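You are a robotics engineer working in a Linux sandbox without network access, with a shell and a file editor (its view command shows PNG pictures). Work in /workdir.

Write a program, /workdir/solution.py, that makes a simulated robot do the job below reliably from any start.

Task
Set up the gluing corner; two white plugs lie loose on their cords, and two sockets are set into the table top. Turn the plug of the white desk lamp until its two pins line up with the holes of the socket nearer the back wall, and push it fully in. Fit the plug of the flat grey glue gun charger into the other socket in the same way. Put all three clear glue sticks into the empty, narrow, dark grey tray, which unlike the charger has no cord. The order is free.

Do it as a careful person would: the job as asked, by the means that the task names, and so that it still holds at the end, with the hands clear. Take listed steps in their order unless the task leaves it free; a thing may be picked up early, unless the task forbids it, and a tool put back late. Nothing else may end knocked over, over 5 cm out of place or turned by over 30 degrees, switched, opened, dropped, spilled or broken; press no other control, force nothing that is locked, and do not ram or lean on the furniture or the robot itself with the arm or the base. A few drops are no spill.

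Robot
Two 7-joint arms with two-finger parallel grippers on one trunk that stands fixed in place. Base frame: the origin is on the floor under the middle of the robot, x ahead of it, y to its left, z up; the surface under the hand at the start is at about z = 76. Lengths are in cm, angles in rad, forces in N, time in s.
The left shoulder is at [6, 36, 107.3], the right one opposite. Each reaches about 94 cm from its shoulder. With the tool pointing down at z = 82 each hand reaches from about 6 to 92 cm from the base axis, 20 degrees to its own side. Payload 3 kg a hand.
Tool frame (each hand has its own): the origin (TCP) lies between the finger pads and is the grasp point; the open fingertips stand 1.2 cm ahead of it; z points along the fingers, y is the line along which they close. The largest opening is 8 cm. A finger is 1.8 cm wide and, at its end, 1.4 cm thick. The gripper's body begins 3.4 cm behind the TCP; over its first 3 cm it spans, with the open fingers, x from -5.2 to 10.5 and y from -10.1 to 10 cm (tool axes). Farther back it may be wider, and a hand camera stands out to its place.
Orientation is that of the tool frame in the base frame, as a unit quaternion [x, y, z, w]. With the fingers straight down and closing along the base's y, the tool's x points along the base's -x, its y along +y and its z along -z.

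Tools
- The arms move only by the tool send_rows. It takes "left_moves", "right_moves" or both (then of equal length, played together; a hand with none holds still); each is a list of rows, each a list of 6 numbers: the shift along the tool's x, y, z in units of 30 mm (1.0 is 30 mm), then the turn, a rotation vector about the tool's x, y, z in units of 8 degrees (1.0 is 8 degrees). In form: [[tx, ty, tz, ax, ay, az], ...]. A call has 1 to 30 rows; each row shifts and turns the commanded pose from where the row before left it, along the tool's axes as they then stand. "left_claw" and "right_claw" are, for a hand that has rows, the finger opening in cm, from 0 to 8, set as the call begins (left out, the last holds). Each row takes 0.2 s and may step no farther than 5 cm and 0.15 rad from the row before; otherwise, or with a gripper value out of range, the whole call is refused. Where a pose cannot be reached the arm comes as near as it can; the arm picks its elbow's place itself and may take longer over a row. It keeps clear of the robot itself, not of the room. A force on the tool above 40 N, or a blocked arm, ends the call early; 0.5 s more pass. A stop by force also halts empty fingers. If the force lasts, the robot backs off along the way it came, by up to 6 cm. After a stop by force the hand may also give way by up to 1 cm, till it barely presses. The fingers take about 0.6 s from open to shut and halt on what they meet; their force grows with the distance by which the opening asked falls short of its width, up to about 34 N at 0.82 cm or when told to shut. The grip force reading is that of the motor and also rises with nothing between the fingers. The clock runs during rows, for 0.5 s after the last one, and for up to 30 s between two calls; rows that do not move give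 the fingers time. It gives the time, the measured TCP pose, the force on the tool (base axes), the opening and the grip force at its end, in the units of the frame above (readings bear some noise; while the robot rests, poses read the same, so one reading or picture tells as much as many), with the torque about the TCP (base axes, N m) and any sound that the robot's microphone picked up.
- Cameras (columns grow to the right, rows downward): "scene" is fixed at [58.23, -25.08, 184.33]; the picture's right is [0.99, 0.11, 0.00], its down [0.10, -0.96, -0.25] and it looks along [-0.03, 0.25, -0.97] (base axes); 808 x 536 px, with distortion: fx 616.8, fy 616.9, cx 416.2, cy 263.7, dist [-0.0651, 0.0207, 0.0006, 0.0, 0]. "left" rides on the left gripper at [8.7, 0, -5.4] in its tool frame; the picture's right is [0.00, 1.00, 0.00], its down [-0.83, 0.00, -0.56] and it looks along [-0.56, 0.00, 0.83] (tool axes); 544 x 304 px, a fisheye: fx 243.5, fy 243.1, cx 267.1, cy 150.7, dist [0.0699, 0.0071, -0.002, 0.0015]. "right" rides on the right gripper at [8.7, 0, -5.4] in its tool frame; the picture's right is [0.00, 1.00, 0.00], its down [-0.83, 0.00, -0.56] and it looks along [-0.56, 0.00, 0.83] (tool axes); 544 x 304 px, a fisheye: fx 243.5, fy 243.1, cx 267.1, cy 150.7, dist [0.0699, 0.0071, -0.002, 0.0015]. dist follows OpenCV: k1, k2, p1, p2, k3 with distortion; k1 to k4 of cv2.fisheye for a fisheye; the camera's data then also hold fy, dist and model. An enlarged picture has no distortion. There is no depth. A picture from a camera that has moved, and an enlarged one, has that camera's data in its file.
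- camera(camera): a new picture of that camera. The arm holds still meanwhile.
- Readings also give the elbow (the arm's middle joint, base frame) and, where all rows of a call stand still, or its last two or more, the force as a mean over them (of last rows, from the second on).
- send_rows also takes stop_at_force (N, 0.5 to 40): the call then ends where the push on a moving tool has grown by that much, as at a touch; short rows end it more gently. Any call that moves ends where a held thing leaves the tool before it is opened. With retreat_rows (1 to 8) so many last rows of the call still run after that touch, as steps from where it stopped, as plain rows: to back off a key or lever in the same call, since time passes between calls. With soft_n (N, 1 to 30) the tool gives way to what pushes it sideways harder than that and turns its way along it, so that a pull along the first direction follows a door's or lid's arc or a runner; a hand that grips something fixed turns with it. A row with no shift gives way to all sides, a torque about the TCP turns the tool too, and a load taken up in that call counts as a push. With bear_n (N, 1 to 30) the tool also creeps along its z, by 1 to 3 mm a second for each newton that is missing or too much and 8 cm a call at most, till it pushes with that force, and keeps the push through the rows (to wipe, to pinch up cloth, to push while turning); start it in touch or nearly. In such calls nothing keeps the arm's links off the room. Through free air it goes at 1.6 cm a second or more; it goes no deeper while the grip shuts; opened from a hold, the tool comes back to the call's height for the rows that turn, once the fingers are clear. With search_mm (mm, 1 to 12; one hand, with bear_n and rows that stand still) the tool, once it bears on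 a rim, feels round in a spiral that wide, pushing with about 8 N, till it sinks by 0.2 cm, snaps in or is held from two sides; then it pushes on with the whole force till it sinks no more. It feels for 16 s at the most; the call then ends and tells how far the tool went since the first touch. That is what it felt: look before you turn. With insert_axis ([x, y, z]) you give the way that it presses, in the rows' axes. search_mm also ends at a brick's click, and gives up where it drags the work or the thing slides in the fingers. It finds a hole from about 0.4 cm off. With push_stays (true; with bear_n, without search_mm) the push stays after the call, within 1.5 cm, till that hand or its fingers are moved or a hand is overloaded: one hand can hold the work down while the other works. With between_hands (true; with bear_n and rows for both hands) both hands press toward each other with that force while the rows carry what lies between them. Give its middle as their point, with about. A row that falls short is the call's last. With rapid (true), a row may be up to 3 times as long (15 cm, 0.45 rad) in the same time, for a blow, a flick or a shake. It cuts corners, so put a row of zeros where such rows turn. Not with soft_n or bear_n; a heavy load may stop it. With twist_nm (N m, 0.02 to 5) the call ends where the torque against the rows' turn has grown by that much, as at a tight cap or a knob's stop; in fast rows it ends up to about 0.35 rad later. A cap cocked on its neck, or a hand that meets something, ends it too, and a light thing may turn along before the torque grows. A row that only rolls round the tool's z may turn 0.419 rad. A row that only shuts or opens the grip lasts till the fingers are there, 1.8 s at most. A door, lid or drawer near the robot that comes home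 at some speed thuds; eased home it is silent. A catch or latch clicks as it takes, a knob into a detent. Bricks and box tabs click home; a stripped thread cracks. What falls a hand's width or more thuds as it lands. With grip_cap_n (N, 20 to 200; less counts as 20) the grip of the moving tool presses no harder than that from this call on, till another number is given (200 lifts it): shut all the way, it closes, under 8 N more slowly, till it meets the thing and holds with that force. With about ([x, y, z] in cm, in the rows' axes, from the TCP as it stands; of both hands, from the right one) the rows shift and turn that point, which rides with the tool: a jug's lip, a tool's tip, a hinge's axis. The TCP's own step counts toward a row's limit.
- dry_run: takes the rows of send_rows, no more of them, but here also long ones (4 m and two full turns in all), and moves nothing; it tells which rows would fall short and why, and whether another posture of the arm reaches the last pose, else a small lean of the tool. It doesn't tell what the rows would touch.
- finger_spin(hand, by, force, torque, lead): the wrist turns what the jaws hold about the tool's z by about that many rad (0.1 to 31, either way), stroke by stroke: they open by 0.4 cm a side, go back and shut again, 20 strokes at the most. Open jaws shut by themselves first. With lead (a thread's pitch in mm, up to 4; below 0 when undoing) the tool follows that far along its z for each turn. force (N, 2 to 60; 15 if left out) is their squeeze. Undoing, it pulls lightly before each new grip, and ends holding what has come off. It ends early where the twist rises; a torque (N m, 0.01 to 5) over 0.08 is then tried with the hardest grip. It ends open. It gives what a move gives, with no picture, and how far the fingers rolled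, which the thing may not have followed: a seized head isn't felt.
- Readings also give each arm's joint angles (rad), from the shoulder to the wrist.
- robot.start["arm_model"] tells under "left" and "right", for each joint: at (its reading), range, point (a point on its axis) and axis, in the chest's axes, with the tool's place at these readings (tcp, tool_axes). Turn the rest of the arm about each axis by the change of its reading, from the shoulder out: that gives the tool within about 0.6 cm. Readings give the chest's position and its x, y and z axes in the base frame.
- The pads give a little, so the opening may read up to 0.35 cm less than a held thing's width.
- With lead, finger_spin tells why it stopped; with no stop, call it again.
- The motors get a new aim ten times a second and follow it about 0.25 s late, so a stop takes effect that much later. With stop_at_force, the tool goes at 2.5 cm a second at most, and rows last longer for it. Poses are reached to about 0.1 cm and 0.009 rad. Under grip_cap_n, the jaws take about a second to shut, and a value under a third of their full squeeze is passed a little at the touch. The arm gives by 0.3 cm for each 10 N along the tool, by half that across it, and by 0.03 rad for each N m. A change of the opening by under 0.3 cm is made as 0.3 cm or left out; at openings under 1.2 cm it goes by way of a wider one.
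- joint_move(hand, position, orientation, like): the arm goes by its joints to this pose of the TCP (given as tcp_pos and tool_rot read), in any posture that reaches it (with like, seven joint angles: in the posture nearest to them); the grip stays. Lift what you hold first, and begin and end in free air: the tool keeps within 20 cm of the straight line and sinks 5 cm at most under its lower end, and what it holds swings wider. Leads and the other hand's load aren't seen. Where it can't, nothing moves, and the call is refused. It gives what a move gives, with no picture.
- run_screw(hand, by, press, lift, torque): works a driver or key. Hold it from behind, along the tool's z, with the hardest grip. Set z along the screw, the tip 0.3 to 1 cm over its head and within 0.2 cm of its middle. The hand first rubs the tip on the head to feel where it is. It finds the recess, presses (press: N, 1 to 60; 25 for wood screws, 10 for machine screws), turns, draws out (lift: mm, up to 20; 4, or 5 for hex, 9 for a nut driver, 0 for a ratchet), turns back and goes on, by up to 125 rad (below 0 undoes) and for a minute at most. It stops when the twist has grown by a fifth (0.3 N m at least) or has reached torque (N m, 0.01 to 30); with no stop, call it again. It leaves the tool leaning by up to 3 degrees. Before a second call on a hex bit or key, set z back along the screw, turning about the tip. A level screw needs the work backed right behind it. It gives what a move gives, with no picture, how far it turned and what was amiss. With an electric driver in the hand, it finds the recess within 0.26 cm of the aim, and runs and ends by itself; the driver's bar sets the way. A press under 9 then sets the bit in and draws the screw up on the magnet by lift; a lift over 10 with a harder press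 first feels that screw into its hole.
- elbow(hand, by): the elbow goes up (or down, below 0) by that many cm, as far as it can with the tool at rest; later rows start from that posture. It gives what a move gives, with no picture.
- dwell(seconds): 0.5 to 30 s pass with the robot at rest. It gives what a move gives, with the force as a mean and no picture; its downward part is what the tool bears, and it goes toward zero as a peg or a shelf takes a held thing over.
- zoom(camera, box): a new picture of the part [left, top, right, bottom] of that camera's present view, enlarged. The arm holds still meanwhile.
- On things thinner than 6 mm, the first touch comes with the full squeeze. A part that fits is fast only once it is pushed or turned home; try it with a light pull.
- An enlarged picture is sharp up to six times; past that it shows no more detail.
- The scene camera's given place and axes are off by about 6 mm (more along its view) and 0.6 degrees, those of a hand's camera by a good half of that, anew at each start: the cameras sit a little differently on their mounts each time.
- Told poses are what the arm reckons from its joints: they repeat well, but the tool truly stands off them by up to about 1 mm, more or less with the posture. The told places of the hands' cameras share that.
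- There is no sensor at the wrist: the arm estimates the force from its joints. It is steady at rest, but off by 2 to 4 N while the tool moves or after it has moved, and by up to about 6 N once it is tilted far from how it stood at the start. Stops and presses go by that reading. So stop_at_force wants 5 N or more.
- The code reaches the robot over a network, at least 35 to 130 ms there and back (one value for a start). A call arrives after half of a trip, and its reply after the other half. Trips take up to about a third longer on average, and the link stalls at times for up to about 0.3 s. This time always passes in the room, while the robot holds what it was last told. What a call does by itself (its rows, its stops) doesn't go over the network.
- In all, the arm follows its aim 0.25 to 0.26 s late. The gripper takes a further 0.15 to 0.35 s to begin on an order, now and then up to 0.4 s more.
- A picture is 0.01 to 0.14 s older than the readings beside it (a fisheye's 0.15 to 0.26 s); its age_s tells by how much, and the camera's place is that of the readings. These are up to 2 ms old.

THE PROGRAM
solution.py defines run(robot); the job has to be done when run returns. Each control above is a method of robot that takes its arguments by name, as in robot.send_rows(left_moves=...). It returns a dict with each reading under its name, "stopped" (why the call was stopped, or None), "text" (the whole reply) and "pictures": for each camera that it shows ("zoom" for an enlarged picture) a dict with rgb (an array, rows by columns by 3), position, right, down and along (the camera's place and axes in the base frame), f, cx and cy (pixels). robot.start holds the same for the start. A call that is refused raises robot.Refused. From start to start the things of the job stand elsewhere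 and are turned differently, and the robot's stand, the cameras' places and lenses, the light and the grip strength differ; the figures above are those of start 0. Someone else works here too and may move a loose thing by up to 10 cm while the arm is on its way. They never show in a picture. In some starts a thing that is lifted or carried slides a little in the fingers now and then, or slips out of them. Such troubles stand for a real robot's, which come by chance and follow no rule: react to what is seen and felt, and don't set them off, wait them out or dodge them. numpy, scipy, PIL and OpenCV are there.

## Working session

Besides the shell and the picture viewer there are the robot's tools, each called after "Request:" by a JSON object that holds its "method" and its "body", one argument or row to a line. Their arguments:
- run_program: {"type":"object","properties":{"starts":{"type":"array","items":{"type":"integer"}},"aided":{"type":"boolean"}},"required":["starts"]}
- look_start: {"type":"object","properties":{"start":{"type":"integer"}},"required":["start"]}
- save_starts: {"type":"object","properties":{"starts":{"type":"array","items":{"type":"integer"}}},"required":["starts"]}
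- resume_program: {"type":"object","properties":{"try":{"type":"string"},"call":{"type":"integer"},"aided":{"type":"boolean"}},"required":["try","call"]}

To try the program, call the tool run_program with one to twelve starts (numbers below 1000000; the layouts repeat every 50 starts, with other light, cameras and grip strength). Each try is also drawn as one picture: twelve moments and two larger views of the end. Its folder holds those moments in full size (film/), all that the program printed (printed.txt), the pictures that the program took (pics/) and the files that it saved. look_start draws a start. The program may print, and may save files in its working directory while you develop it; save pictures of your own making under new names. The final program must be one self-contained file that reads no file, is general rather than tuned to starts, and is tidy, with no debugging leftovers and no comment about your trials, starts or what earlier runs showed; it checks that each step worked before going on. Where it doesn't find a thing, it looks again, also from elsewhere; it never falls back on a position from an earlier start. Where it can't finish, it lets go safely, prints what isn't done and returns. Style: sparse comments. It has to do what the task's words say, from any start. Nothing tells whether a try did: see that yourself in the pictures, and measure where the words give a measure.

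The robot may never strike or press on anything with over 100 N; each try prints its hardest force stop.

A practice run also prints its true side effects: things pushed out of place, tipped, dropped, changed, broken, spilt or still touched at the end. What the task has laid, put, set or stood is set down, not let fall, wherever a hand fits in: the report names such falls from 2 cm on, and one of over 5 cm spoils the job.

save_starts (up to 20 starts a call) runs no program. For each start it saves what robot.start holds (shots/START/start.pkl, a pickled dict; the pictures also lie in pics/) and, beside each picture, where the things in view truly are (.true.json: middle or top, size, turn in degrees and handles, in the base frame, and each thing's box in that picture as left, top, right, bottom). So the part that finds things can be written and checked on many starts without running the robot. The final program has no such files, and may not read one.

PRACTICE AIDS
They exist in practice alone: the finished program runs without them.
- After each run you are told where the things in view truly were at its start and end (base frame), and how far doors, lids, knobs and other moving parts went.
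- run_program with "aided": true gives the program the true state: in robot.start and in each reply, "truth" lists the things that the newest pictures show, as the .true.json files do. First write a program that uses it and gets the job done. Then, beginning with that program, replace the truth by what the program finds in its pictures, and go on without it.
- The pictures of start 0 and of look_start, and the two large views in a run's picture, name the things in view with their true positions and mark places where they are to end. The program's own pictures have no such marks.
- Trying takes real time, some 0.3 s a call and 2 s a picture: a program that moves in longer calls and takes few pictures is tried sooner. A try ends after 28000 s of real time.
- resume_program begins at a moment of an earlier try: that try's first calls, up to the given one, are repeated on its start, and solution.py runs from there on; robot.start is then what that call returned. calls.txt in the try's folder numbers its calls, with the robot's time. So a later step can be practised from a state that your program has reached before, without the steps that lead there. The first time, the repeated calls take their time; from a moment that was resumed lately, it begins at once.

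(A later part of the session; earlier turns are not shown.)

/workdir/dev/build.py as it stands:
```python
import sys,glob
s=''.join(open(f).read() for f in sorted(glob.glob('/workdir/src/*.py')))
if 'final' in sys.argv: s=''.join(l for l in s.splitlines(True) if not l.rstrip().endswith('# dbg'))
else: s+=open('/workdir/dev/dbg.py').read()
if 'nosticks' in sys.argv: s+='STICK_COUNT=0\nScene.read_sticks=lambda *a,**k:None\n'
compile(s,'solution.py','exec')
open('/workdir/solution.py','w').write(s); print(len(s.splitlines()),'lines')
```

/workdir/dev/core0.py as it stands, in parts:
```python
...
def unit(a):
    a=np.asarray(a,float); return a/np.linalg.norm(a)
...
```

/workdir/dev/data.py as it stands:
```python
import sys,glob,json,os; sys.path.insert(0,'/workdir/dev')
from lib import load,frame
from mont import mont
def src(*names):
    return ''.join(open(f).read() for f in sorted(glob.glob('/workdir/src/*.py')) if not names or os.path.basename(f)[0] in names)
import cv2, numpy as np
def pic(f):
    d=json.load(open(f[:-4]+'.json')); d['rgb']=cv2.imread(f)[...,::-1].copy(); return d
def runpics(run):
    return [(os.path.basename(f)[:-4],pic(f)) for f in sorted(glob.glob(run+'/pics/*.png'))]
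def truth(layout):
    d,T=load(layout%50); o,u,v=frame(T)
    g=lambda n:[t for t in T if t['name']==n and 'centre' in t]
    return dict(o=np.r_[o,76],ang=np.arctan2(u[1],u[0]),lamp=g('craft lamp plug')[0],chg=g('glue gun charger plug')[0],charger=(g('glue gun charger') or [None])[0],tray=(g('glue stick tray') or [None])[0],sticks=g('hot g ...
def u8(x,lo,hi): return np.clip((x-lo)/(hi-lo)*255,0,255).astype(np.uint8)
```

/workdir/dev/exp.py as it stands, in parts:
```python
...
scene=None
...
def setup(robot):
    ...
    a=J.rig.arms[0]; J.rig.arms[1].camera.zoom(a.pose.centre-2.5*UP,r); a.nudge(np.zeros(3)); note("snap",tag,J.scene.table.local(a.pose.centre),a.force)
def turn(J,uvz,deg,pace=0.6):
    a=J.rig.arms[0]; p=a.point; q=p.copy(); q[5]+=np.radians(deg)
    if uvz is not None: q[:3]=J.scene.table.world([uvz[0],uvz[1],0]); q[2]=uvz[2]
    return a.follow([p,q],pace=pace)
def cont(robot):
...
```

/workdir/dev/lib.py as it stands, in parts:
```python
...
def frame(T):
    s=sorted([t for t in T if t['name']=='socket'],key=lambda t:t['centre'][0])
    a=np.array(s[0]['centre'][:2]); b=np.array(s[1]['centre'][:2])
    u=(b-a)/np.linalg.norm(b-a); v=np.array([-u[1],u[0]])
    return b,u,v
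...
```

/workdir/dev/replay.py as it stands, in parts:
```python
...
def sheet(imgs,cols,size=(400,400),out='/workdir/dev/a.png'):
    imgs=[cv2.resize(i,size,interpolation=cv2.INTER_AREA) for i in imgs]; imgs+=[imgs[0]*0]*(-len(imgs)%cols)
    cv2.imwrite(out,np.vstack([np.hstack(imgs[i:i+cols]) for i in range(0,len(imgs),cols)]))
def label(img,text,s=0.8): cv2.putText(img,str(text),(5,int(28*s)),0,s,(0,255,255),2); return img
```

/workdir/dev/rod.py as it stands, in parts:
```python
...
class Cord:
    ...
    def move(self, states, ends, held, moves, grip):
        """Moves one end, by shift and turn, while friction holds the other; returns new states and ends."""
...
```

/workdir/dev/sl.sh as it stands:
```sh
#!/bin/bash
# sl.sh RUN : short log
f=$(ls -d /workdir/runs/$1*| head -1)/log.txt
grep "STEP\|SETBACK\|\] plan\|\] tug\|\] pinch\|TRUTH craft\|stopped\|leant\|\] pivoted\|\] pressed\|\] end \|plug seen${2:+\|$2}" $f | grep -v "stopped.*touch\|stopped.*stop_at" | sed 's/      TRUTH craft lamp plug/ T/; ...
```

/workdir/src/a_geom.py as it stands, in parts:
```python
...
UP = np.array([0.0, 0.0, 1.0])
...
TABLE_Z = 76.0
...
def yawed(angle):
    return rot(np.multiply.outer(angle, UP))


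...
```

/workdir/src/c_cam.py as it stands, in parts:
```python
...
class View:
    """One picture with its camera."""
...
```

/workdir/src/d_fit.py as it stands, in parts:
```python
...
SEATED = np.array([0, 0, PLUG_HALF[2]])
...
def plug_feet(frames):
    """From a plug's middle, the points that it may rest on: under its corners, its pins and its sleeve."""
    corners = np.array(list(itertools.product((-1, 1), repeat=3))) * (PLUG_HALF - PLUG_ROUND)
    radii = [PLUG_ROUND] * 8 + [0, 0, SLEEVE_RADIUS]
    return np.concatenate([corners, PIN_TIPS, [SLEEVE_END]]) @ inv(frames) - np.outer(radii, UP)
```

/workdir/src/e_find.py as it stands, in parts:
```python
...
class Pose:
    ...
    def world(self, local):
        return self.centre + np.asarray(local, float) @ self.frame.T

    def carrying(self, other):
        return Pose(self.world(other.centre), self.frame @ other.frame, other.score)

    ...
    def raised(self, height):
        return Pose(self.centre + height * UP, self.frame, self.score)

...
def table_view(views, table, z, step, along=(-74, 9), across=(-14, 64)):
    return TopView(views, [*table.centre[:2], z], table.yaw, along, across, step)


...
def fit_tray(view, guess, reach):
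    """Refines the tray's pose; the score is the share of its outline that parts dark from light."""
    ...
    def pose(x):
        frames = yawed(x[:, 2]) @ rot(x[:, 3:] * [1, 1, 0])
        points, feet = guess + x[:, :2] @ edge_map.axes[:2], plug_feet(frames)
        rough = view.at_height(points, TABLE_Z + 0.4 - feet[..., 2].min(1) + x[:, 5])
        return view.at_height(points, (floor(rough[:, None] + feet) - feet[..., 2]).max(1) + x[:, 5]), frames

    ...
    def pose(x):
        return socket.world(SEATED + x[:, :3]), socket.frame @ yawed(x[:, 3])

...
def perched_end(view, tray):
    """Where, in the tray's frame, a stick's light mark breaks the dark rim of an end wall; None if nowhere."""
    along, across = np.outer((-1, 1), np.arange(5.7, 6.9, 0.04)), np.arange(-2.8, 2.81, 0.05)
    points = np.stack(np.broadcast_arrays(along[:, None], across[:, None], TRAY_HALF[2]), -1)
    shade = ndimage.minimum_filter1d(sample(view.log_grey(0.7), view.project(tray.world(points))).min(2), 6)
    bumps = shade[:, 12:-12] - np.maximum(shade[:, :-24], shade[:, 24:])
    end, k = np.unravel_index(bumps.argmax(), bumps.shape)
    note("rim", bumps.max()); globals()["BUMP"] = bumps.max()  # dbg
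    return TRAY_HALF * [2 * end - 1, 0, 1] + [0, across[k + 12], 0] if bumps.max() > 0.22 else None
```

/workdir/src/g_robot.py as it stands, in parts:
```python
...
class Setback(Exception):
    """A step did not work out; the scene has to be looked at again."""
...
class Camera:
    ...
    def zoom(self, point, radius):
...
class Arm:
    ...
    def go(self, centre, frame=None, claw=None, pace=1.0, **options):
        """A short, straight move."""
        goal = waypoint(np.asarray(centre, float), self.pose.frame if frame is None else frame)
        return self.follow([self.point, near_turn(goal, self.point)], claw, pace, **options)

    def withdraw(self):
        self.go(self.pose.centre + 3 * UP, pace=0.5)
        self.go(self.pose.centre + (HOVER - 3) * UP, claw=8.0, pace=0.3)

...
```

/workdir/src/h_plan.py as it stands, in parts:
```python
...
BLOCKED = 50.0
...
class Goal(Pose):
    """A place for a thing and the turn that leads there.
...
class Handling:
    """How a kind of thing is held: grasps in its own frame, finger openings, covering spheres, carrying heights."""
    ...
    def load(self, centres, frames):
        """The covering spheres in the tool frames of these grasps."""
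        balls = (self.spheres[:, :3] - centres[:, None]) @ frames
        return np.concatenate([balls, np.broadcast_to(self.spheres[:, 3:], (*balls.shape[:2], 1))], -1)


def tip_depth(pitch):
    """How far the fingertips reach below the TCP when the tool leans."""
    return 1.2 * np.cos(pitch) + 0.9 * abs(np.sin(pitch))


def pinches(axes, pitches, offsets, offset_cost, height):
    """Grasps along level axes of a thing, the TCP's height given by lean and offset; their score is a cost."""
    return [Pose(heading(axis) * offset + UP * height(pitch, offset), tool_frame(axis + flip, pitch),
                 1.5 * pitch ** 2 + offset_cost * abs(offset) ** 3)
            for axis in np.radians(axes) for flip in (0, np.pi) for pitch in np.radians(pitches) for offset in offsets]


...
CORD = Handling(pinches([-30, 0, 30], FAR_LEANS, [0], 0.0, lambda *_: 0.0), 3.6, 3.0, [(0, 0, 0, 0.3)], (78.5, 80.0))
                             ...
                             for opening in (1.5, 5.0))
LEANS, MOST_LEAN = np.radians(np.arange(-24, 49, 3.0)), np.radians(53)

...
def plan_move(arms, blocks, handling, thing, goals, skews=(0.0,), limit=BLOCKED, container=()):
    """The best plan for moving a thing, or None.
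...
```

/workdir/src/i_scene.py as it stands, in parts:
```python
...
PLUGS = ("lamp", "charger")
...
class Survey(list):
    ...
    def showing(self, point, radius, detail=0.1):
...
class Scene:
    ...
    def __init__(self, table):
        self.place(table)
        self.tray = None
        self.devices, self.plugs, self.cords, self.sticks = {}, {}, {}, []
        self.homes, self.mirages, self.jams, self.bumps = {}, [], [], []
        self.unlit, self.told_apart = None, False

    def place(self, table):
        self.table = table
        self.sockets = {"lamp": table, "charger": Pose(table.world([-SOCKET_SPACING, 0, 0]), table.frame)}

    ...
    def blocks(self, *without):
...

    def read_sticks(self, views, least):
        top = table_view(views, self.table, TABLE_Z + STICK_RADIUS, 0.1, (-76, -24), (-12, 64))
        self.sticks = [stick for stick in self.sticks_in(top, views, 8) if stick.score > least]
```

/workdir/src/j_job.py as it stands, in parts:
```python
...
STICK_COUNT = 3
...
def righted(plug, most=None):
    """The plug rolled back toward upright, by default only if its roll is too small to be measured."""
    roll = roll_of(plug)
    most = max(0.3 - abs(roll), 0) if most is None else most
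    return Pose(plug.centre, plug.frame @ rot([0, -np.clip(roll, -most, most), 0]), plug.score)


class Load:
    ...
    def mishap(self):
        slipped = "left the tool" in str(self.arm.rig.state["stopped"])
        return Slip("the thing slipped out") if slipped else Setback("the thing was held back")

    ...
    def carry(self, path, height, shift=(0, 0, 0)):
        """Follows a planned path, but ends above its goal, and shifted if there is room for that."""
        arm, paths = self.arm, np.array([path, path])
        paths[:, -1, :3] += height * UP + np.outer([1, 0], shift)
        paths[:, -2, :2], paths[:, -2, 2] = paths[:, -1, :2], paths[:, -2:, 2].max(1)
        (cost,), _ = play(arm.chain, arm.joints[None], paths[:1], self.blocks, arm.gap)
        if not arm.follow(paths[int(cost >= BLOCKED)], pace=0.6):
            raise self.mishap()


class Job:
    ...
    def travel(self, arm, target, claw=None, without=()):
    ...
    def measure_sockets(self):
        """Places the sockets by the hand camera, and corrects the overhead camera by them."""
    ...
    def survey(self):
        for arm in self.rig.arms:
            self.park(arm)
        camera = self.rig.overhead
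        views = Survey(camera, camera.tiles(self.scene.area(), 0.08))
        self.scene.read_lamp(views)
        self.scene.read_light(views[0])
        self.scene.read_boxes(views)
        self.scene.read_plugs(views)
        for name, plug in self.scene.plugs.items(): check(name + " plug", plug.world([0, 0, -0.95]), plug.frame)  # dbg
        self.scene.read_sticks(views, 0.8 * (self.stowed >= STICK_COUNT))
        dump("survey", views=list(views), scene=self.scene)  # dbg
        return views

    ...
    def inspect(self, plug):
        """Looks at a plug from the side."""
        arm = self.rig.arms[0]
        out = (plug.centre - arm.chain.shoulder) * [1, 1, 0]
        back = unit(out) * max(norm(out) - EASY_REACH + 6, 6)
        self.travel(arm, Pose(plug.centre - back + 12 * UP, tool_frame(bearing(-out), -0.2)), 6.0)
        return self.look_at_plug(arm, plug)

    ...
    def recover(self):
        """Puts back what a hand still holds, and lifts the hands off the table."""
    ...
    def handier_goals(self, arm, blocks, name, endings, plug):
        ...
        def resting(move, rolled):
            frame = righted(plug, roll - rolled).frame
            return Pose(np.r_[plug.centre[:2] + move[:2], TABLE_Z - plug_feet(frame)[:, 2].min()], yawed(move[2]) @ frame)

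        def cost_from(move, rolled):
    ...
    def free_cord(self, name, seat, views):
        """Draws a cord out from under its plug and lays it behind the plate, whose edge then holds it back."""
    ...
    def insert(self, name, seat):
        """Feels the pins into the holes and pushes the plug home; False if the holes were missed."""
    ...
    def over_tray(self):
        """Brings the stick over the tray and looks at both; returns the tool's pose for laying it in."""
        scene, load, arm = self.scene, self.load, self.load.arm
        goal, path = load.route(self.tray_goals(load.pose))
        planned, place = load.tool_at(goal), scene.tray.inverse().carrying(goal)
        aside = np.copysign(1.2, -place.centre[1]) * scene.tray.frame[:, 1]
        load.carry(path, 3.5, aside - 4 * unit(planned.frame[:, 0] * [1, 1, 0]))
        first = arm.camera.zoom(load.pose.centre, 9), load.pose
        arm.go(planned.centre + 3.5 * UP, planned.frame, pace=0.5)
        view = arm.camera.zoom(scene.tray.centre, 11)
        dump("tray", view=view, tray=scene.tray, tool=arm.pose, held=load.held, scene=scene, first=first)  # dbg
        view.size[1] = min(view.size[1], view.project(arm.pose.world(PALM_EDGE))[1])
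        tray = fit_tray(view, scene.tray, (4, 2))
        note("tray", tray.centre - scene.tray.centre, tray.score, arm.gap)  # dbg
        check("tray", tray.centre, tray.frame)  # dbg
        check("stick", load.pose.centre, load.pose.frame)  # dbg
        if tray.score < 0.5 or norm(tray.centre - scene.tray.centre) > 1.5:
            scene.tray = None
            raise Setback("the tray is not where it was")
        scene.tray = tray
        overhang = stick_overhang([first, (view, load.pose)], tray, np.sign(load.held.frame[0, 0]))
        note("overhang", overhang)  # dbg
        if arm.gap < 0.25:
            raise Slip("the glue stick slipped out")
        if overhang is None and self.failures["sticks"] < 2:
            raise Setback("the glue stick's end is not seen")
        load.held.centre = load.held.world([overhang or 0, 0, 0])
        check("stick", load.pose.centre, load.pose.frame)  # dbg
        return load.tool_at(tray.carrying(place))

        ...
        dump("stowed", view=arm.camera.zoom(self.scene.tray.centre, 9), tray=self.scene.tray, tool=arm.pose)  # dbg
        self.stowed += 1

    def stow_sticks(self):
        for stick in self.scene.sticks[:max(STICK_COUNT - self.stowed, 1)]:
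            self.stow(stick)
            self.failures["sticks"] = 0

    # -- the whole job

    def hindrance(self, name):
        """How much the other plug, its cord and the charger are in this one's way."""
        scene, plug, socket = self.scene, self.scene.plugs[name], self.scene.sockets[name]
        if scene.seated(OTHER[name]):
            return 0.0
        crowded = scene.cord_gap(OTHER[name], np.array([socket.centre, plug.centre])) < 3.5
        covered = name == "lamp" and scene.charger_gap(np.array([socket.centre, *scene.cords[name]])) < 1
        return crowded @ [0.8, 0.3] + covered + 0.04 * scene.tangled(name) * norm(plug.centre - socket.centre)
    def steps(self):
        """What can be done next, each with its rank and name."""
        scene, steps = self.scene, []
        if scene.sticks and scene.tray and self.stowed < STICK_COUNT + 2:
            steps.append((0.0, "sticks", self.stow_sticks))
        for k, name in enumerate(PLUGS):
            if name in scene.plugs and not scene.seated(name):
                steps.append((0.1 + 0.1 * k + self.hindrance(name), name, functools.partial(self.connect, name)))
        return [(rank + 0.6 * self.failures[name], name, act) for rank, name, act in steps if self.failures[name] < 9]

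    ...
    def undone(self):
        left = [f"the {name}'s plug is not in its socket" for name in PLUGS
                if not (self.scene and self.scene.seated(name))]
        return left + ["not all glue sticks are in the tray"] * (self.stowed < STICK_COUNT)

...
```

```bash
cd /workdir; cat > /tmp/e1.py <<'EOF'
import sys; sys.path.insert(0,'dev'); from ed import *
sub(E,'bumps.max() > 0.22','bumps.max() > 0.25')
sub(J,'''        aside = np.copysign(1.2, -place.centre[1]) * scene.tray.frame[:, 1]
        load.carry(path, 3.5, aside - 4 * unit(planned.frame[:, 0] * [1, 1, 0]))
        first = arm.camera.zoom(load.pose.centre, 9), load.pose
        arm.go(planned.centre + 3.5 * UP, planned.frame, pace=0.5)
''','''        aside, ahead = np.copysign(1.2, -place.centre[1]) * scene.tray.frame[:, 1], unit(planned.frame[:, 0] * [1, 1, 0])
        load.carry(path, 3.5, aside - 4 * ahead)
        looks = []
        for shift in (-0.7 * aside - 2.3 * ahead, 0):
            looks.append((arm.camera.zoom(load.pose.centre, 9), load.pose))
            arm.go(planned.centre + 3.5 * UP + shift, planned.frame, pace=0.5)
''')
sub(J,'first=first)','looks=looks)')
sub(J,'[first, (view, load.pose)]','[*looks, (view, load.pose)]')
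sub(J,'''        aside, ahead = np.copysign(1.2, -place.centre[1]) * scene.tray.frame[:, 1], unit(planned.frame[:, 0] * [1, 1, 0])
        load.carry(path, 3.5, aside - 4 * ahead)
        looks = []
''','''        aside = np.copysign(1.2, -place.centre[1]) * scene.tray.frame[:, 1]
        ahead, looks = unit(planned.frame[:, 0] * [1, 1, 0]), []
        room = load.carry(path, 3.5, aside - 4 * ahead)
''')
sub(J,'(-0.7 * aside - 2.3 * ahead, 0)','(-0.7 * aside - 2.3 * room * ahead, 0)')
sub(J,'''"""Follows a planned path, but ends above its goal, and shifted if there is room for that."""''','''"""Follows a planned path, but ends above its goal, and shifted; False if there was no room for the shift."""''')
sub(J,'''pace=0.6):
            raise self.mishap()
''','''pace=0.6):
            raise self.mishap()
        return cost < BLOCKED
''')
sub(J,'''    # -- the whole job
''','''    def push_in_stick(self):
        """Pushes a stick that lies on the tray's rim along itself with the shut fingertips, till it sinks in."""
        tray, end = self.scene.tray, self.scene.perched
        outside, inside = (Pose(tray.world(end * [share, 1, 1]), tray.frame) for share in (1.75, 0.94))
        self.failures["rim"] += 3
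        plan = plan_move(self.rig.arms, self.scene.blocks("tray"), SWEEP, outside, [Goal(inside, 0.0, 0.0)])
        if not plan:
            raise Setback("the tray's rim is out of reach")
        arm, tool = plan.arm, outside.carrying(plan.grasp)
        self.travel(arm, tool.raised(4), 0.0)
        if not (arm.go(tool.centre, pace=0.4, stop_at_force=8)
                and arm.go(inside.carrying(plan.grasp).centre, pace=0.2, stop_at_force=8)):
            raise Setback("the fingers met something at the tray")
        arm.withdraw()

    # -- the whole job
''')
sub(J,'''        for k, name in enumerate(PLUGS):
            if name in scene.plugs and not''','''        if scene.perched is not None:
            steps.append((0.05, "rim", self.push_in_stick))
        for k, name in enumerate(PLUGS):
            if name in scene.plugs and not''')
sub(J,'''        return left + ["not all glue sticks are in the tray"] * (self.stowed < STICK_COUNT)''','''        if self.stowed < STICK_COUNT or self.scene.perched is not None:
            left.append("not all glue sticks are in the tray")
        return left''')
sub(J,'''        self.scene.read_sticks(views, 0.8 * (self.stowed >= STICK_COUNT))
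''','''        self.scene.read_sticks(views, 0.8 * (self.stowed >= STICK_COUNT))
        self.scene.read_rim(views)
''')
sub(J,'''            frame = righted(plug, roll - rolled).frame
            return Pose(np.r_[plug.centre[:2] + move[:2], TABLE_Z - plug_feet(frame)[:, 2].min()], yawed(move[2]) @ frame)
''','''            frame = yawed(move[2]) @ righted(plug, roll - rolled).frame
            return Pose(np.r_[plug.centre[:2] + move[:2], TABLE_Z - plug_feet(frame)[:, 2].min()], frame)
''')
sub(H,'''LEANS, MOST_LEAN =''','''SWEEP = Handling(pinches([0], (0, 15, 30), [0], 0.0, lambda pitch, _: tip_depth(pitch) + 0.2),
                 0.0, 0.0, CORD.spheres, [TABLE_Z])
LEANS, MOST_LEAN =''')
sub(I,'''        self.tray = None
''','''        self.tray = self.perched = None
''')
sub(I,'''    def read_sticks(self''','''    def read_rim(self, views):
        """Finds the end of a stick that lies on the tray's rim."""
        self.perched = None
        if self.tray:
            view = views.showing(self.tray.centre, 7.5, 0.045)
            tray = fit_tray(view, self.tray, (0.5, 0.5))
            self.perched = perched_end(view, tray) if tray.score > 0.5 else None

    def read_sticks(self''')
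EOF
python3 /tmp/e1.py; grep -n "self.scene.tray = None\|scene.tray = None" src/*.py; cat dev/exp.py dev/e9.py; cat dev/dbg.py | head -60
```

```text
src/j_job.py:690:            scene.tray = None
# exp.py SCRIPT [RUN SURVEY_INDEX]: experiment build; embeds the arm model, cameras and a recorded scene
import sys,glob,pickle,base64; sys.path.insert(0,'/workdir/dev')
from data import *
st=truth(0)['start']
keep={'arm_model':st['arm_model'],'chest position':st['chest position']}
scene=None
if len(sys.argv)>2:
    run=glob.glob('/workdir/runs/*'+sys.argv[2])[-1]; R=[]
    with open(run+'/dump.pkl','rb') as f:
        try:
            while True: R.append(pickle.load(f))
        except EOFError: pass
    scene=[r for r in R if r[0]=='survey'][int(sys.argv[3])][3][1]; keep['view']=scene['views'][1][0][1]; scene=scene['scene']
s=src()+open('/workdir/dev/dbg.py').read()+'''
import pickle,base64
_KEEP,_SCENE=pickle.loads(base64.b64decode(%r))
def _make(x):
    t,v=x
    if t=='pose': return Pose(*v)
    if t=='view': return None
    if t=='scene':
        o=Scene(_make(v['table'])); vars(o).update({k:_make(w) for k,w in v.items()}); return o
    if t=='dict': return {k:_make(w) for k,w in v.items()}
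    if t=='list': return [_make(w) for w in v]
    return v
def tr(J,name,cam="right"):
    J.rig.call("camera",camera=cam)
    t=[t for t in _S["truth"] if t["name"].endswith(name) and "centre" in t]
    return t[0] if t else None
def show(J,tag,name="lamp plug",cam="right"):
    t=tr(J,name,cam); a=J.rig.arms[0]
    note(tag,"gap %%.2f"%%a.gap,"F",a.force,"tcp",a.pose.centre,"yaw %%.0f"%%np.degrees(a.point[5]),t and (t["centre"],t["yaw"],t["tilt"],norm(np.array(t["centre"][:2])-[6,-36]))); return t
class _R:
    def __init__(s,robot):
        s.robot=robot; s.start={**robot.start,**robot.dwell(seconds=0.5),**_KEEP}
        s.start['pictures']={c:robot.camera(camera=c)['pictures'][c] for c in('scene','left','right')}
    def __getattr__(s,k): return getattr(s.robot,k)
def setup(robot):
    J=Job(_R(robot))
    if _SCENE:
        J.scene=_make(_SCENE)
        for n,h in J.scene.homes.items(): J.scene.plugs[n]=h
        J.scene.told_apart=bool(J.scene.homes); c=J.rig.overhead; v=_KEEP['view']; c.shift=c.wide.axes@(v['position']-c.wide.position); c.turn=-rotvec(v['axes']@c.wide.axes.T)
    else: J.find_table()
    J.stowed=3
    return J
def side(J,u=-38,v=12,z=88):
    a=J.rig.arms[1]; p=J.scene.table.world([u,v,0]); p[2]=z; out=bearing(J.scene.table.world([-3,6,0])-p)
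    J.rig.call("joint_move",hand="left",position=p.tolist(),orientation=Rotation.from_matrix(tool_frame(out+np.pi,-0.6)).as_quat().tolist())
def snap(J,tag="",r=7):
    a=J.rig.arms[0]; J.rig.arms[1].camera.zoom(a.pose.centre-2.5*UP,r); a.nudge(np.zeros(3)); note("snap",tag,J.scene.table.local(a.pose.centre),a.force)
def turn(J,uvz,deg,pace=0.6):
    a=J.rig.arms[0]; p=a.point; q=p.copy(); q[5]+=np.radians(deg)
    if uvz is not None: q[:3]=J.scene.table.world([uvz[0],uvz[1],0]); q[2]=uvz[2]
    return a.follow([p,q],pace=pace)
def cont(robot):
    J=setup(robot); J.find_table=J.measure_sockets=Scene.read_sticks=lambda *a,**k:None; J.scene.sticks=[]; J.scene.mirages=[]
    J.work(); print(J.undone())
''' % base64.b64encode(pickle.dumps((keep,scene)))+open(sys.argv[1]).read()
compile(s,'solution.py','exec'); open('/workdir/solution.py','w').write(s)
run = cont


import re as _re, time as _time
_S = {"clock": 0, "n": 0, "truth": None, "pic": 0}


def _fmt(x):
    if isinstance(x, np.ndarray): return "[" + " ".join(_fmt(v) for v in x) + "]"
    if isinstance(x, (float, np.floating)): return f"{x:.2f}"
    if isinstance(x, (list, tuple)): return "(" + " ".join(_fmt(v) for v in x) + ")"
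    return str(x)


def note(*a):
    with open("log.txt", "a") as f:
        f.write(f"[{_S['n']} {_S['clock']:.0f}s] " + " ".join(_fmt(x) for x in a) + "\n")


def note_call(name, arguments, reply):
    _S["n"] += 1
    _S["clock"] = reply.get("clock", _S["clock"])
    if reply.get("truth"): _S["truth"] = reply["truth"]
    if reply.get("stopped"): note("   stopped:", reply["stopped"][:110])
    for line in reply["text"].split("\n"):
        if name not in ("zoom", "camera") and not line.startswith(("left_", "right_", "chest", "clock", "right joints", "left joints", "stopped in", "stops so far", "hardest press")):
            note("   text:", line[:200])


def check(name, centre, frame=None):
    things = [t for t in _S["truth"] or [] if t["name"].endswith(name) and "centre" in t and t.get("size")]
    if not things: return
    t = min(things, key=lambda t: norm(np.array(t["centre"]) - centre))
    extra = [] if frame is None else ["yaw err", wrap(np.degrees(bearing(frame[:, 0])) - t["yaw"], 360 if "plug" in name else 180), "tilt", np.degrees(np.arccos(min(frame[2, 2], 1))), "true", t["tilt"]]
    note("      TRUTH", t["name"], "err", centre - t["centre"], "z", t["centre"][2], *extra)


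def _plain(x):
    if isinstance(x, View):
        return ("view", {**{k: v for k, v in vars(x).items() if k not in ("rgb", "cache")}, "key": int(x.rgb[::7, ::11].astype(int).sum())})
    if isinstance(x, Pose): return ("pose", (x.centre, x.frame, x.score))
    if isinstance(x, Scene): return ("scene", {k: _plain(v) for k, v in vars(x).items()})
    if isinstance(x, dict): return ("dict", {k: _plain(v) for k, v in x.items()})
    if isinstance(x, (list, tuple)): return ("list", [_plain(v) for v in x])
    return ("raw", x)


def dump(kind, **things):
    import pickle
    with open("dump.pkl", "ab") as f:
        pickle.dump((kind, _S["n"], _S["truth"], _plain(things)), f)
```

```bash
cd /workdir; cat > /tmp/e1.py <<'EOF'
import sys; sys.path.insert(0,'dev'); from ed import *
sub(J,'''        self.scene.read_rim(views)
''','''        if self.stowed:
            self.scene.read_rim(views)
''')
EOF
python3 /tmp/e1.py; cat > dev/e20.py <<'EOF'
def run(robot):
    J=setup(robot); J.measure_sockets()
    for _ in range(3):
        J.survey(); print("perched",J.scene.perched,BUMP)
        if J.scene.perched is None: break
        try: J.push_in_stick()
        except Setback as e: print(e); J.recover()
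EOF
python3 dev/exp.py dev/e20.py; grep -n "zoom\|camera" runs/076_start710/calls.txt | sed -n 18,50p | cut -d: -f2 | tr '\n' ';'; echo; grep "camera" runs/076_start703/calls.txt | tr '\n' ';'
```

```text
26 49.0 s zoom;35 64.7 s zoom;40 73.4 s zoom;47 84.5 s zoom;52 95.6 s zoom;59 107.3 s camera;60 107.5 s zoom;61 107.6 s zoom;62 107.7 s zoom;63 107.8 s zoom;64 107.9 s zoom;65 108.1 s zoom;66 112.4 s zoom;67 116.5 s zoom;69 131.8 s zoom;73 138.2 s zoom;75 140.6 s zoom;78 146.4 s zoom;79 146.7 s zoom;81 148.7 s zoom;84 152.0 s zoom;85 152.3 s zoom;87 154.7 s zoom;97 167.1 s zoom;114 192.1 s zoom;116 199.3 s camera;117 199.4 s zoom;118 199.5 s zoom;119 199.6 s zoom;120 199.8 s zoom;121 199.9 s zoom;122 200.0 s zoom;123 205.8 s zoom;
1 0.1 s camera;7 4.7 s camera;10 9.8 s camera;56 98.3 s camera;93 164.4 s camera;129 231.4 s camera;
```

Request:
{"method": "resume_program", "body": {
  "try": "080_start723",
  "call": 68,
  "aided": true
}}

```text
start 723: the program ran to its end; ended at 202 s after 44 calls; force stops 0; side effects: none; picture: runs/081_start723/film.png
truly, at the start (base frame, cm): glue gun charger plug middle [61.3, 0.3, 78.1], turned 22.0 degrees; socket middle [72.8, -22.3, 75.8], turned -128.0 degrees; craft lamp plug middle [82.7, -21.0, 78.1], turned 159.0 degrees; socket middle [88.1, -34.3, 75.8], turned -128.0 degrees; hot glue stick middle [69.6, 33.1, 76.3], turned -53.0 degrees; glue stick tray top [60.6, 11.7, 76.2], turned -129.0 degrees; hot glue stick middle [39.4, -2.9, 76.3], turned -63.0 degrees; hot glue stick middle [54.9, 21.4, 76.3], turned 36.0 degrees; glue gun charger cord middle [65.7, -7.0, 77.4]; glue stick tray middle [60.6, 11.7, 76.9], turned -129.0 degrees; polishing cloth middle [48.6, -49.3, 88.3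], its own corners [[46.6, -31.1, 88.3], [30.9, -50.5, 88.3], [50.4, -66.6, 88.3], [66.0, -47.2, 88.4]], 100% lying open; glue gun charger middle [73.6, -0.1, 77.0], turned -128.0 degrees; silver spray paint middle [72.8, -51.5, 95.8], turned -128.0 degrees; spray paint button middle [72.8, -51.5, 104.4], slid to -0.0 (shut 0.0, open 0.2); craft lamp cord middle [88.5, -19.5, 77.0]; spray bottle middle [63.3, -61.9, 101.5], turned -128.0 degrees
truly, at the end (base frame, cm): glue gun charger plug middle [61.3, 0.3, 78.1], turned 22.0 degrees; socket middle [72.8, -22.3, 75.8], turned -128.0 degrees; craft lamp plug middle [82.7, -21.0, 78.1], turned 159.0 degrees; socket middle [88.1, -34.3, 75.8], turned -128.0 degrees; hot glue stick middle [61.7, 10.8, 76.5], turned -126.0 degrees; glue stick tray top [60.2, 11.8, 76.2], turned -131.0 degrees; hot glue stick middle [58.8, 11.7, 76.6], turned -129.0 degrees; hot glue stick middle [60.9, 11.7, 76.6], turned 50.0 degrees; polishing cloth middle [48.6, -49.3, 88.3], its own corners [[46.6, -31.1, 88.3], [30.9, -50.5, 88.3], [50.4, -66.6, 88.3], [66.0, -47.2, 88.4]], 100% lying open; spray bottle middle [63.3, -61.9, 101.5], turned -128.0 degrees; acrylic ice crystal middle [52.0, -76.6, 104.5], turned -164.0 degrees; thread spool middle [52.2, -76.6, 98.6], turned 32.0 degrees; spray paint button middle [72.8, -51.5, 104.4], slid to -0.0 (shut 0.0, open 0.2); second left findings cabinet drawer middle [54.4, -78.3, 105.5], slid to 0.0 (shut 0.0, open 12.5); thread spool middle [52.2, -76.6, 91.3], turned -128.0 degrees; third left findings cabinet drawer middle [54.4, -78.3, 98.2], slid to 0.0 (shut 0.0, open 12.5)
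truly, parts that move: spray paint button slides from 0 (shut) to 2 (open) mm: -0 at the start, -0 to -0 on the way, -0 at the end; top craft chest drawer slides from 0 (shut) to 343 (open) mm: 0 at the start, 0 to 0 on the way, 0 at the end; glue gun trigger slides from 0 (shut) to 8 (open) mm: -0 at the start, -0 to -0 on the way, -0 at the end; second left findings cabinet drawer slides from 0 (shut) to 125 (open) mm: 0 at the start, 0 to 0 on the way, 0 at the end; third left findings cabinet drawer slides from 0 (shut) to 125 (open) mm: 0 at the start, 0 to 0 on the way, 0 at the end; lamp key slides from 0 (shut) to 2 (open) mm: -0 at the start, -0 to -0 on the way, -0 at the end
perched [-6.5  0.6  0.9] 0.5660076
perched None 0.053941965
```

Request:
{"method": "resume_program", "body": {
  "try": "076_start710",
  "call": 58,
  "aided": true
}}

```text
start 710: the program ran to its end; ended at 235 s after 54 calls; force stops 0; side effects: none; picture: runs/082_start710/film.png
truly, at the start (base frame, cm): glue gun charger plug middle [47.0, -16.9, 78.1], turned 170.0 degrees; socket middle [76.5, -25.2, 75.8], turned -88.0 degrees; craft lamp plug middle [76.5, -0.7, 78.1], turned 33.0 degrees; socket middle [96.0, -24.6, 75.8], turned -88.0 degrees; hot glue stick middle [44.4, 22.9, 76.3], turned 52.0 degrees; glue stick tray top [26.1, -3.8, 76.2], turned -73.0 degrees; hot glue stick middle [57.0, -33.4, 76.3], turned 180.0 degrees; hot glue stick middle [41.7, -8.4, 76.3], turned 59.0 degrees; glue gun charger middle [58.9, -1.7, 77.0], turned -159.0 degrees; silicone glue mat middle [58.7, 16.7, 76.1], turned -86.0 degrees; glue gun charger cord middle [50.7, -9.9, 77.1]; glue stick tray middle [26.1, -3.8, 76.9], turned -73.0 degrees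; cordless glue gun middle [37.3, 37.2, 82.4], turned -88.0 degrees; lamp arm middle [85.7, 21.8, 117.2], turned to -60.0 degrees (shut -60.0, open 60.0)
truly, at the end (base frame, cm): glue gun charger plug middle [47.0, -16.9, 78.1], turned 170.0 degrees; socket middle [76.5, -25.2, 75.8], turned -88.0 degrees; craft lamp plug middle [76.5, -0.7, 78.1], turned 33.0 degrees; socket middle [96.0, -24.6, 75.8], turned -88.0 degrees; hot glue stick middle [28.8, -5.3, 76.6], turned 103.0 degrees; glue stick tray top [27.5, -5.6, 76.2], turned -73.0 degrees; hot glue stick middle [26.6, -4.7, 76.6], turned 103.0 degrees; hot glue stick middle [25.8, -6.3, 76.6], turned 105.0 degrees; glue gun switch middle [37.2, 41.0, 89.1], slid to 0.0 (shut 0.0, open 0.7); cordless glue gun middle [37.3, 37.2, 82.4], turned -88.0 degrees; jewelled butterfly candle holder middle [58.7, 51.5, 77.8], turned 156.0 degrees; large rhinestone sheet middle [57.0, 61.1, 76.0], turned -71.0 degrees; tweezers middle [52.9, 68.9, 76.5], turned 9.0 degrees; tweezers leg middle [52.2, 69.3, 76.4], turned to -0.0 degrees (shut 0.0, open 4.0); wax gem picker middle [54.1, 72.5, 76.3], turned -2.0 degrees; polishing cloth middle [75.4, -61.5, 88.3], its own corners [[62.2, -48.8, 88.3], [62.6, -73.8, 88.3], [87.9, -73.6, 88.3], [87.4, -48.7, 88.4]], 100% lying open
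truly, parts that move: lamp arm turns from -60 (shut) to 60 (open) degrees: -60 at the start, -60 to -60 on the way, -60 at the end; spray paint button slides from 0 (shut) to 2 (open) mm: -0 at the start, -0 to -0 on the way, -0 at the end; lamp key slides from 0 (shut) to 2 (open) mm: -0 at the start, -0 to -0 on the way, -0 at the end; glue gun switch slides from 0 (shut) to 7 (open) mm: 0 at the start, 0 to 0 on the way, 0 at the end; tweezers leg turns from 0 (shut) to 4 (open) degrees: -0 at the start, -0 to -0 on the way, -0 at the end; glue gun trigger slides from 0 (shut) to 8 (open) mm: -0 at the start, -0 to -0 on the way, -0 at the end
perched [6.5 0.7 0.9] 1.1013923
perched [6.5  0.45 0.9 ] 1.1216488
perched None 0.10076499
```

Request:
{"method": "resume_program", "body": {
  "try": "076_start703",
  "call": 55,
  "aided": true
}}

```text
start 703: the program ran to its end; ended at 229 s after 50 calls; force stops 0; side effects: none; picture: runs/083_start703/film.png
truly, at the start (base frame, cm): glue gun charger plug middle [66.4, -6.9, 78.1], turned 128.0 degrees; socket middle [68.7, -32.6, 75.8], turned -137.0 degrees; craft lamp plug middle [78.1, -16.7, 78.1], turned 52.0 degrees; socket middle [82.1, -46.8, 75.8], turned -137.0 degrees; hot glue stick middle [72.2, 40.5, 76.3], turned 71.0 degrees; glue stick tray top [59.8, 6.8, 76.2], turned -80.0 degrees; hot glue stick middle [39.4, -5.5, 76.3], turned 43.0 degrees; hot glue stick middle [64.2, 19.5, 76.3], turned 16.0 degrees; glue gun charger middle [72.6, -24.9, 77.6], turned 100.0 degrees; polishing cloth middle [40.8, -55.7, 88.3], its own corners [[41.5, -37.4, 88.3], [23.1, -54.2, 88.3], [39.9, -73.1, 88.3], [58.3, -56.3, 88.4]], 100% lying open; glue stick tray middle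 [59.8, 6.8, 76.9], turned -80.0 degrees; spray paint button middle [64.3, -61.5, 104.4], slid to -0.0 (shut 0.0, open 0.2); silver spray paint middle [64.3, -61.5, 95.8], turned -137.0 degrees; glue gun charger cord middle [71.1, -9.9, 76.9]; glue gun switch middle [92.5, 40.7, 89.1], slid to 0.0 (shut 0.0, open 0.7); glue gun trigger middle [91.1, 39.3, 83.6], slid to -0.0 (shut 0.0, open 0.8)
truly, at the end (base frame, cm): glue gun charger plug middle [66.4, -6.9, 78.1], turned 128.0 degrees; socket middle [68.7, -32.6, 75.8], turned -137.0 degrees; craft lamp plug middle [78.1, -16.7, 78.1], turned 52.0 degrees; socket middle [82.1, -46.8, 75.8], turned -137.0 degrees; hot glue stick middle [60.0, 5.7, 76.5], turned 100.0 degrees; glue stick tray top [59.7, 6.8, 76.2], turned -80.0 degrees; hot glue stick middle [57.5, 6.5, 76.6], turned 100.0 degrees; hot glue stick middle [60.8, 7.2, 76.6], turned -80.0 degrees; glue stick tray middle [59.7, 6.8, 76.9], turned -80.0 degrees; glue gun charger cord middle [71.1, -9.9, 76.9]; glue gun charger middle [72.6, -24.9, 77.6], turned 100.0 degrees; silicone glue mat middle [88.5, 8.5, 76.1], turned -134.0 degrees; craft lamp cord middle [85.3, -26.7, 77.4]; lamp key middle [94.9, -24.0, 78.0], slid to -0.0 (shut 0.0, open 0.2)
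truly, parts that move: spray paint button slides from 0 (shut) to 2 (open) mm: -0 at the start, -0 to -0 on the way, -0 at the end; glue gun switch slides from 0 (shut) to 7 (open) mm: 0 at the start, 0 to 0 on the way, 0 at the end; glue gun trigger slides from 0 (shut) to 8 (open) mm: -0 at the start, -0 to -0 on the way, -0 at the end; top craft chest drawer slides from 0 (shut) to 343 (open) mm: 0 at the start, 0 to 0 on the way, 0 at the end; second left findings cabinet drawer slides from 0 (shut) to 125 (open) mm: 0 at the start, 0 to 0 on the way, 0 at the end; lamp key slides from 0 (shut) to 2 (open) mm: -0 at the start, -0 to -0 on the way, -0 at the end
perched [-6.5  -0.25  0.9 ] 0.640249
perched [-6.5  -0.25  0.9 ] 0.25612307
perched [-6.5  -0.35  0.9 ] 0.25171018
```

```bash
cd /workdir; sed -i 's/bumps.max() > 0.25/bumps.max() > 0.33/' src/e_find.py; python3 dev/build.py final; cat > dev/ov.py <<'EOF'
# ov.py RUN cols [u0 u1 v0 v1]: rectified overhead views of each survey
from replay import *
run=glob.glob('/workdir/runs/'+sys.argv[1]+'*')[-1]; T=truth(int(run.split('start')[-1])); table=Pose(T['o'],yawed(T['ang']))
box=[float(a) for a in sys.argv[3:7]] or [-26,9,-10,25]
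F=sorted(glob.glob(run+'/pics/*.png'),key=lambda f:int(os.path.basename(f).split('_')[0])); imgs=[]
for k,f in enumerate(F):
    if f.endswith('scene.png') and k>4:
        vs=[View(pic(g)) for g in F[k:k+7]]; vs=[v for v in vs if v.position[2]>150]
        if len(vs)<4: continue
        top=table_view(vs,table,77.5,0.09,box[:2],box[2:]); im=top.rgb[::-1,:,::-1].astype(float); m=np.median(im)
        imgs.append(label(np.clip((im-m)*2.2*120/m+140,0,255).astype(np.uint8).copy(),os.path.basename(f)[:-10],0.7))
c=int(sys.argv[2]); w=1560//c; sheet(imgs,c,(w,int(w*(box[3]-box[2])/(box[1]-box[0]))))
EOF
cd dev; python3 ov.py 080_start720 5
```

```text
2733 lines
```

View /workdir/dev/a.png

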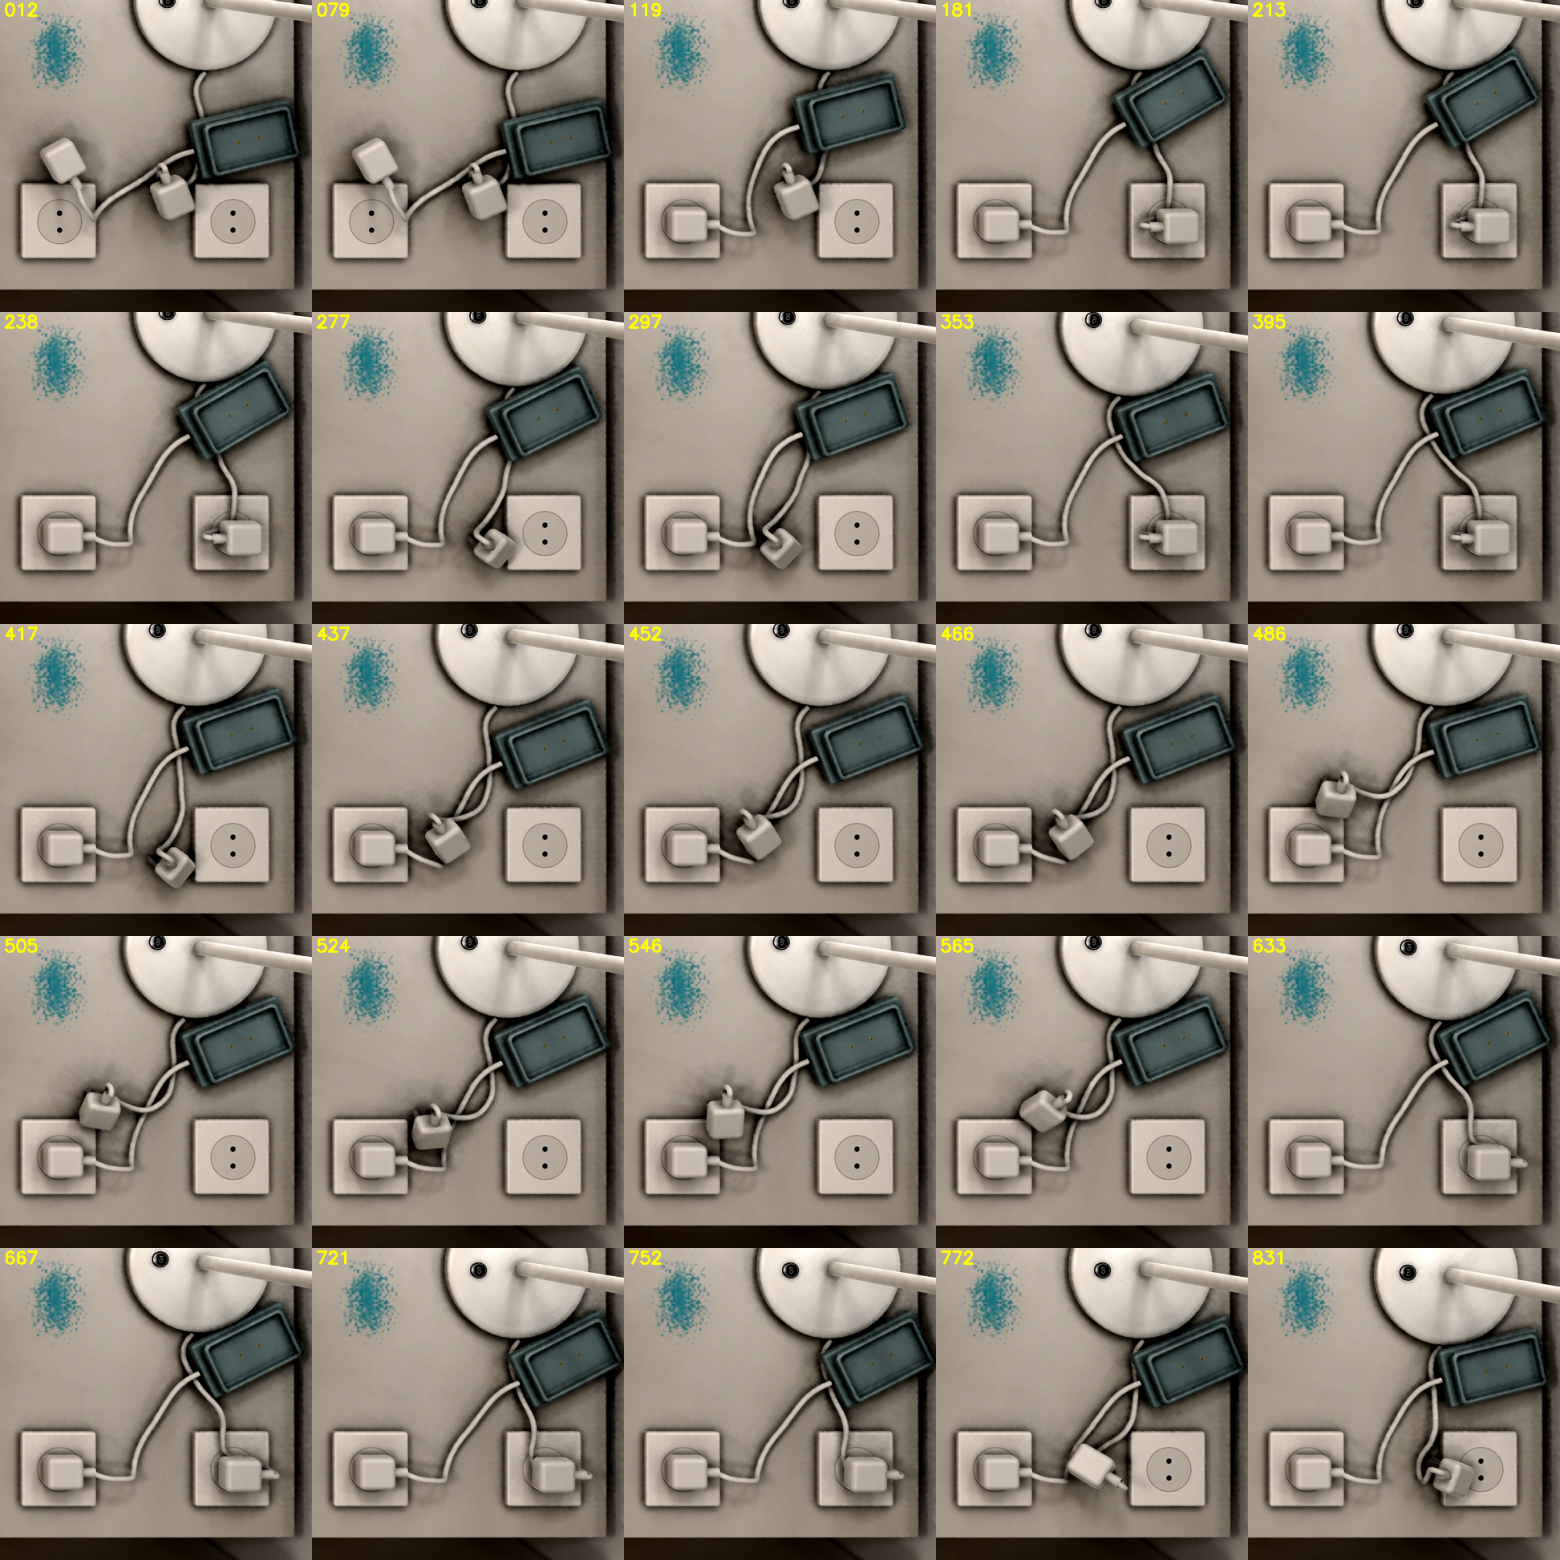

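```bash
cd /workdir; for d in runs/0[5-7]*; do s=${d##*start}; l=$((s%50)); case $l in 20|5|1|18|32) echo "$l $(basename $d) calls $(wc -l < $d/calls.txt) tugs $(grep -c '\] tugged' $d/log.txt 2>/dev/null) $(grep -h 'Not done\|not in its' $d/printed.txt | cut -c1-30)";; esac; done | sort -n | awk '{printf "%s%s", $0, (NR%2?"   |   ":"\n")}'
```

```text
Not done: the charger's plug i   |   1 052_start601 calls 284 tugs 1 
1 071_start651 calls 108 tugs 0 Not done: the lamp's plug is n   |   1 073_start651 calls 202 tugs 0 Not done: the lamp's plug is n
1 074_start651 calls 137 tugs     |   1 075_start651 calls 218 tugs 0 
1 076_start701 calls 282 tugs  Not done: the lamp's plug is n   |   1 077_start701 calls 201 tugs 0 
1 078_start701 calls 77 tugs 0 Not done: the lamp's plug is n   |   5 051_start505 calls 400 tugs 0 
5 060_start605 calls 690 tugs 0 Not done: the lamp's plug is n   |   5 063_start605 calls 359 tugs 0 Not done: the lamp's plug is n
5 064_start605 calls 125 tugs 0    |   5 065_start605 calls 116 tugs 0 
5 066_start605 calls 326 tugs 0 Not done: the lamp's plug is n   |   5 075_start655 calls 272 tugs 0 
5 076_start705 calls 507 tugs  Not done: the lamp's plug is n   |   5 077_start705 calls 484 tugs 0 Not done: the lamp's plug is n
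5 079_start655 calls 429 tugs 0 Not done: the lamp's plug is n   |   18 060_start618 calls 215 tugs 0 
18 061_start618 calls 256 tugs 0 Not done: the lamp's plug is n   |   18 075_start668 calls 357 tugs 0 
20 060_start620 calls 357 tugs 0 Not done: the lamp's plug is n   |   20 063_start620 calls 611 tugs 0 
20 066_start620 calls 258 tugs 1    |   20 067_start620 calls 131 tugs 0 
20 068_start620 calls 149 tugs 0    |   20 069_start620 calls 145 tugs 0 
20 070_start620 calls 143 tugs 0    |   32 060_start632 calls 495 tugs 7 Not done: the lamp's plug is n
32 075_start682 calls 369 tugs 2    |   
```

```bash
cd /workdir; grep "camera" runs/080_start720/calls.txt | head -8 | tr '\n' ';'; for r in $(ls -d runs/0[67]*start620 runs/07*start670 2>/dev/null | tail -3); do echo "== $r"; dev/sl.sh $(basename $r) "strand" | grep -v " T\|plug seen" | head -32; done
```

```text
1 0.1 s camera;7 5.4 s camera;10 11.6 s camera;64 111.6 s camera;99 190.7 s camera;155 295.5 s camera;185 362.5 s camera;208 434.2 s camera;== runs/068_start620
== runs/069_start620
[7]     row 5  changed by as much as was asked; the commanded pose now l
== runs/070_start620
```

```bash
cd /workdir; cat > dev/e21.py <<'EOF'
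def jam(robot,q=-1):
    J=setup(robot); J.measure_sockets(); S=J.scene
    S.read_sticks=lambda *a,**k:None
    J.stowed=0; views=J.survey(); del S.read_sticks
    s=S.sockets["lamp"]; seat=Pose(s.world(SEATED),s.frame@yawed(q*np.pi/2),1.0); S.plugs["lamp"]=seat
    return J,S,seat,views,J.rig.arms[0]
dump=lambda *a,**k:None
def run(robot):
    J,S,seat,views,a=jam(robot)
    try: J.free_cord("lamp",seat,views)
    except Setback as e: print(e)
    J.inspect(seat.raised(0.6))
EOF
python3 dev/exp.py dev/e21.py
```

```text
(no output)
```

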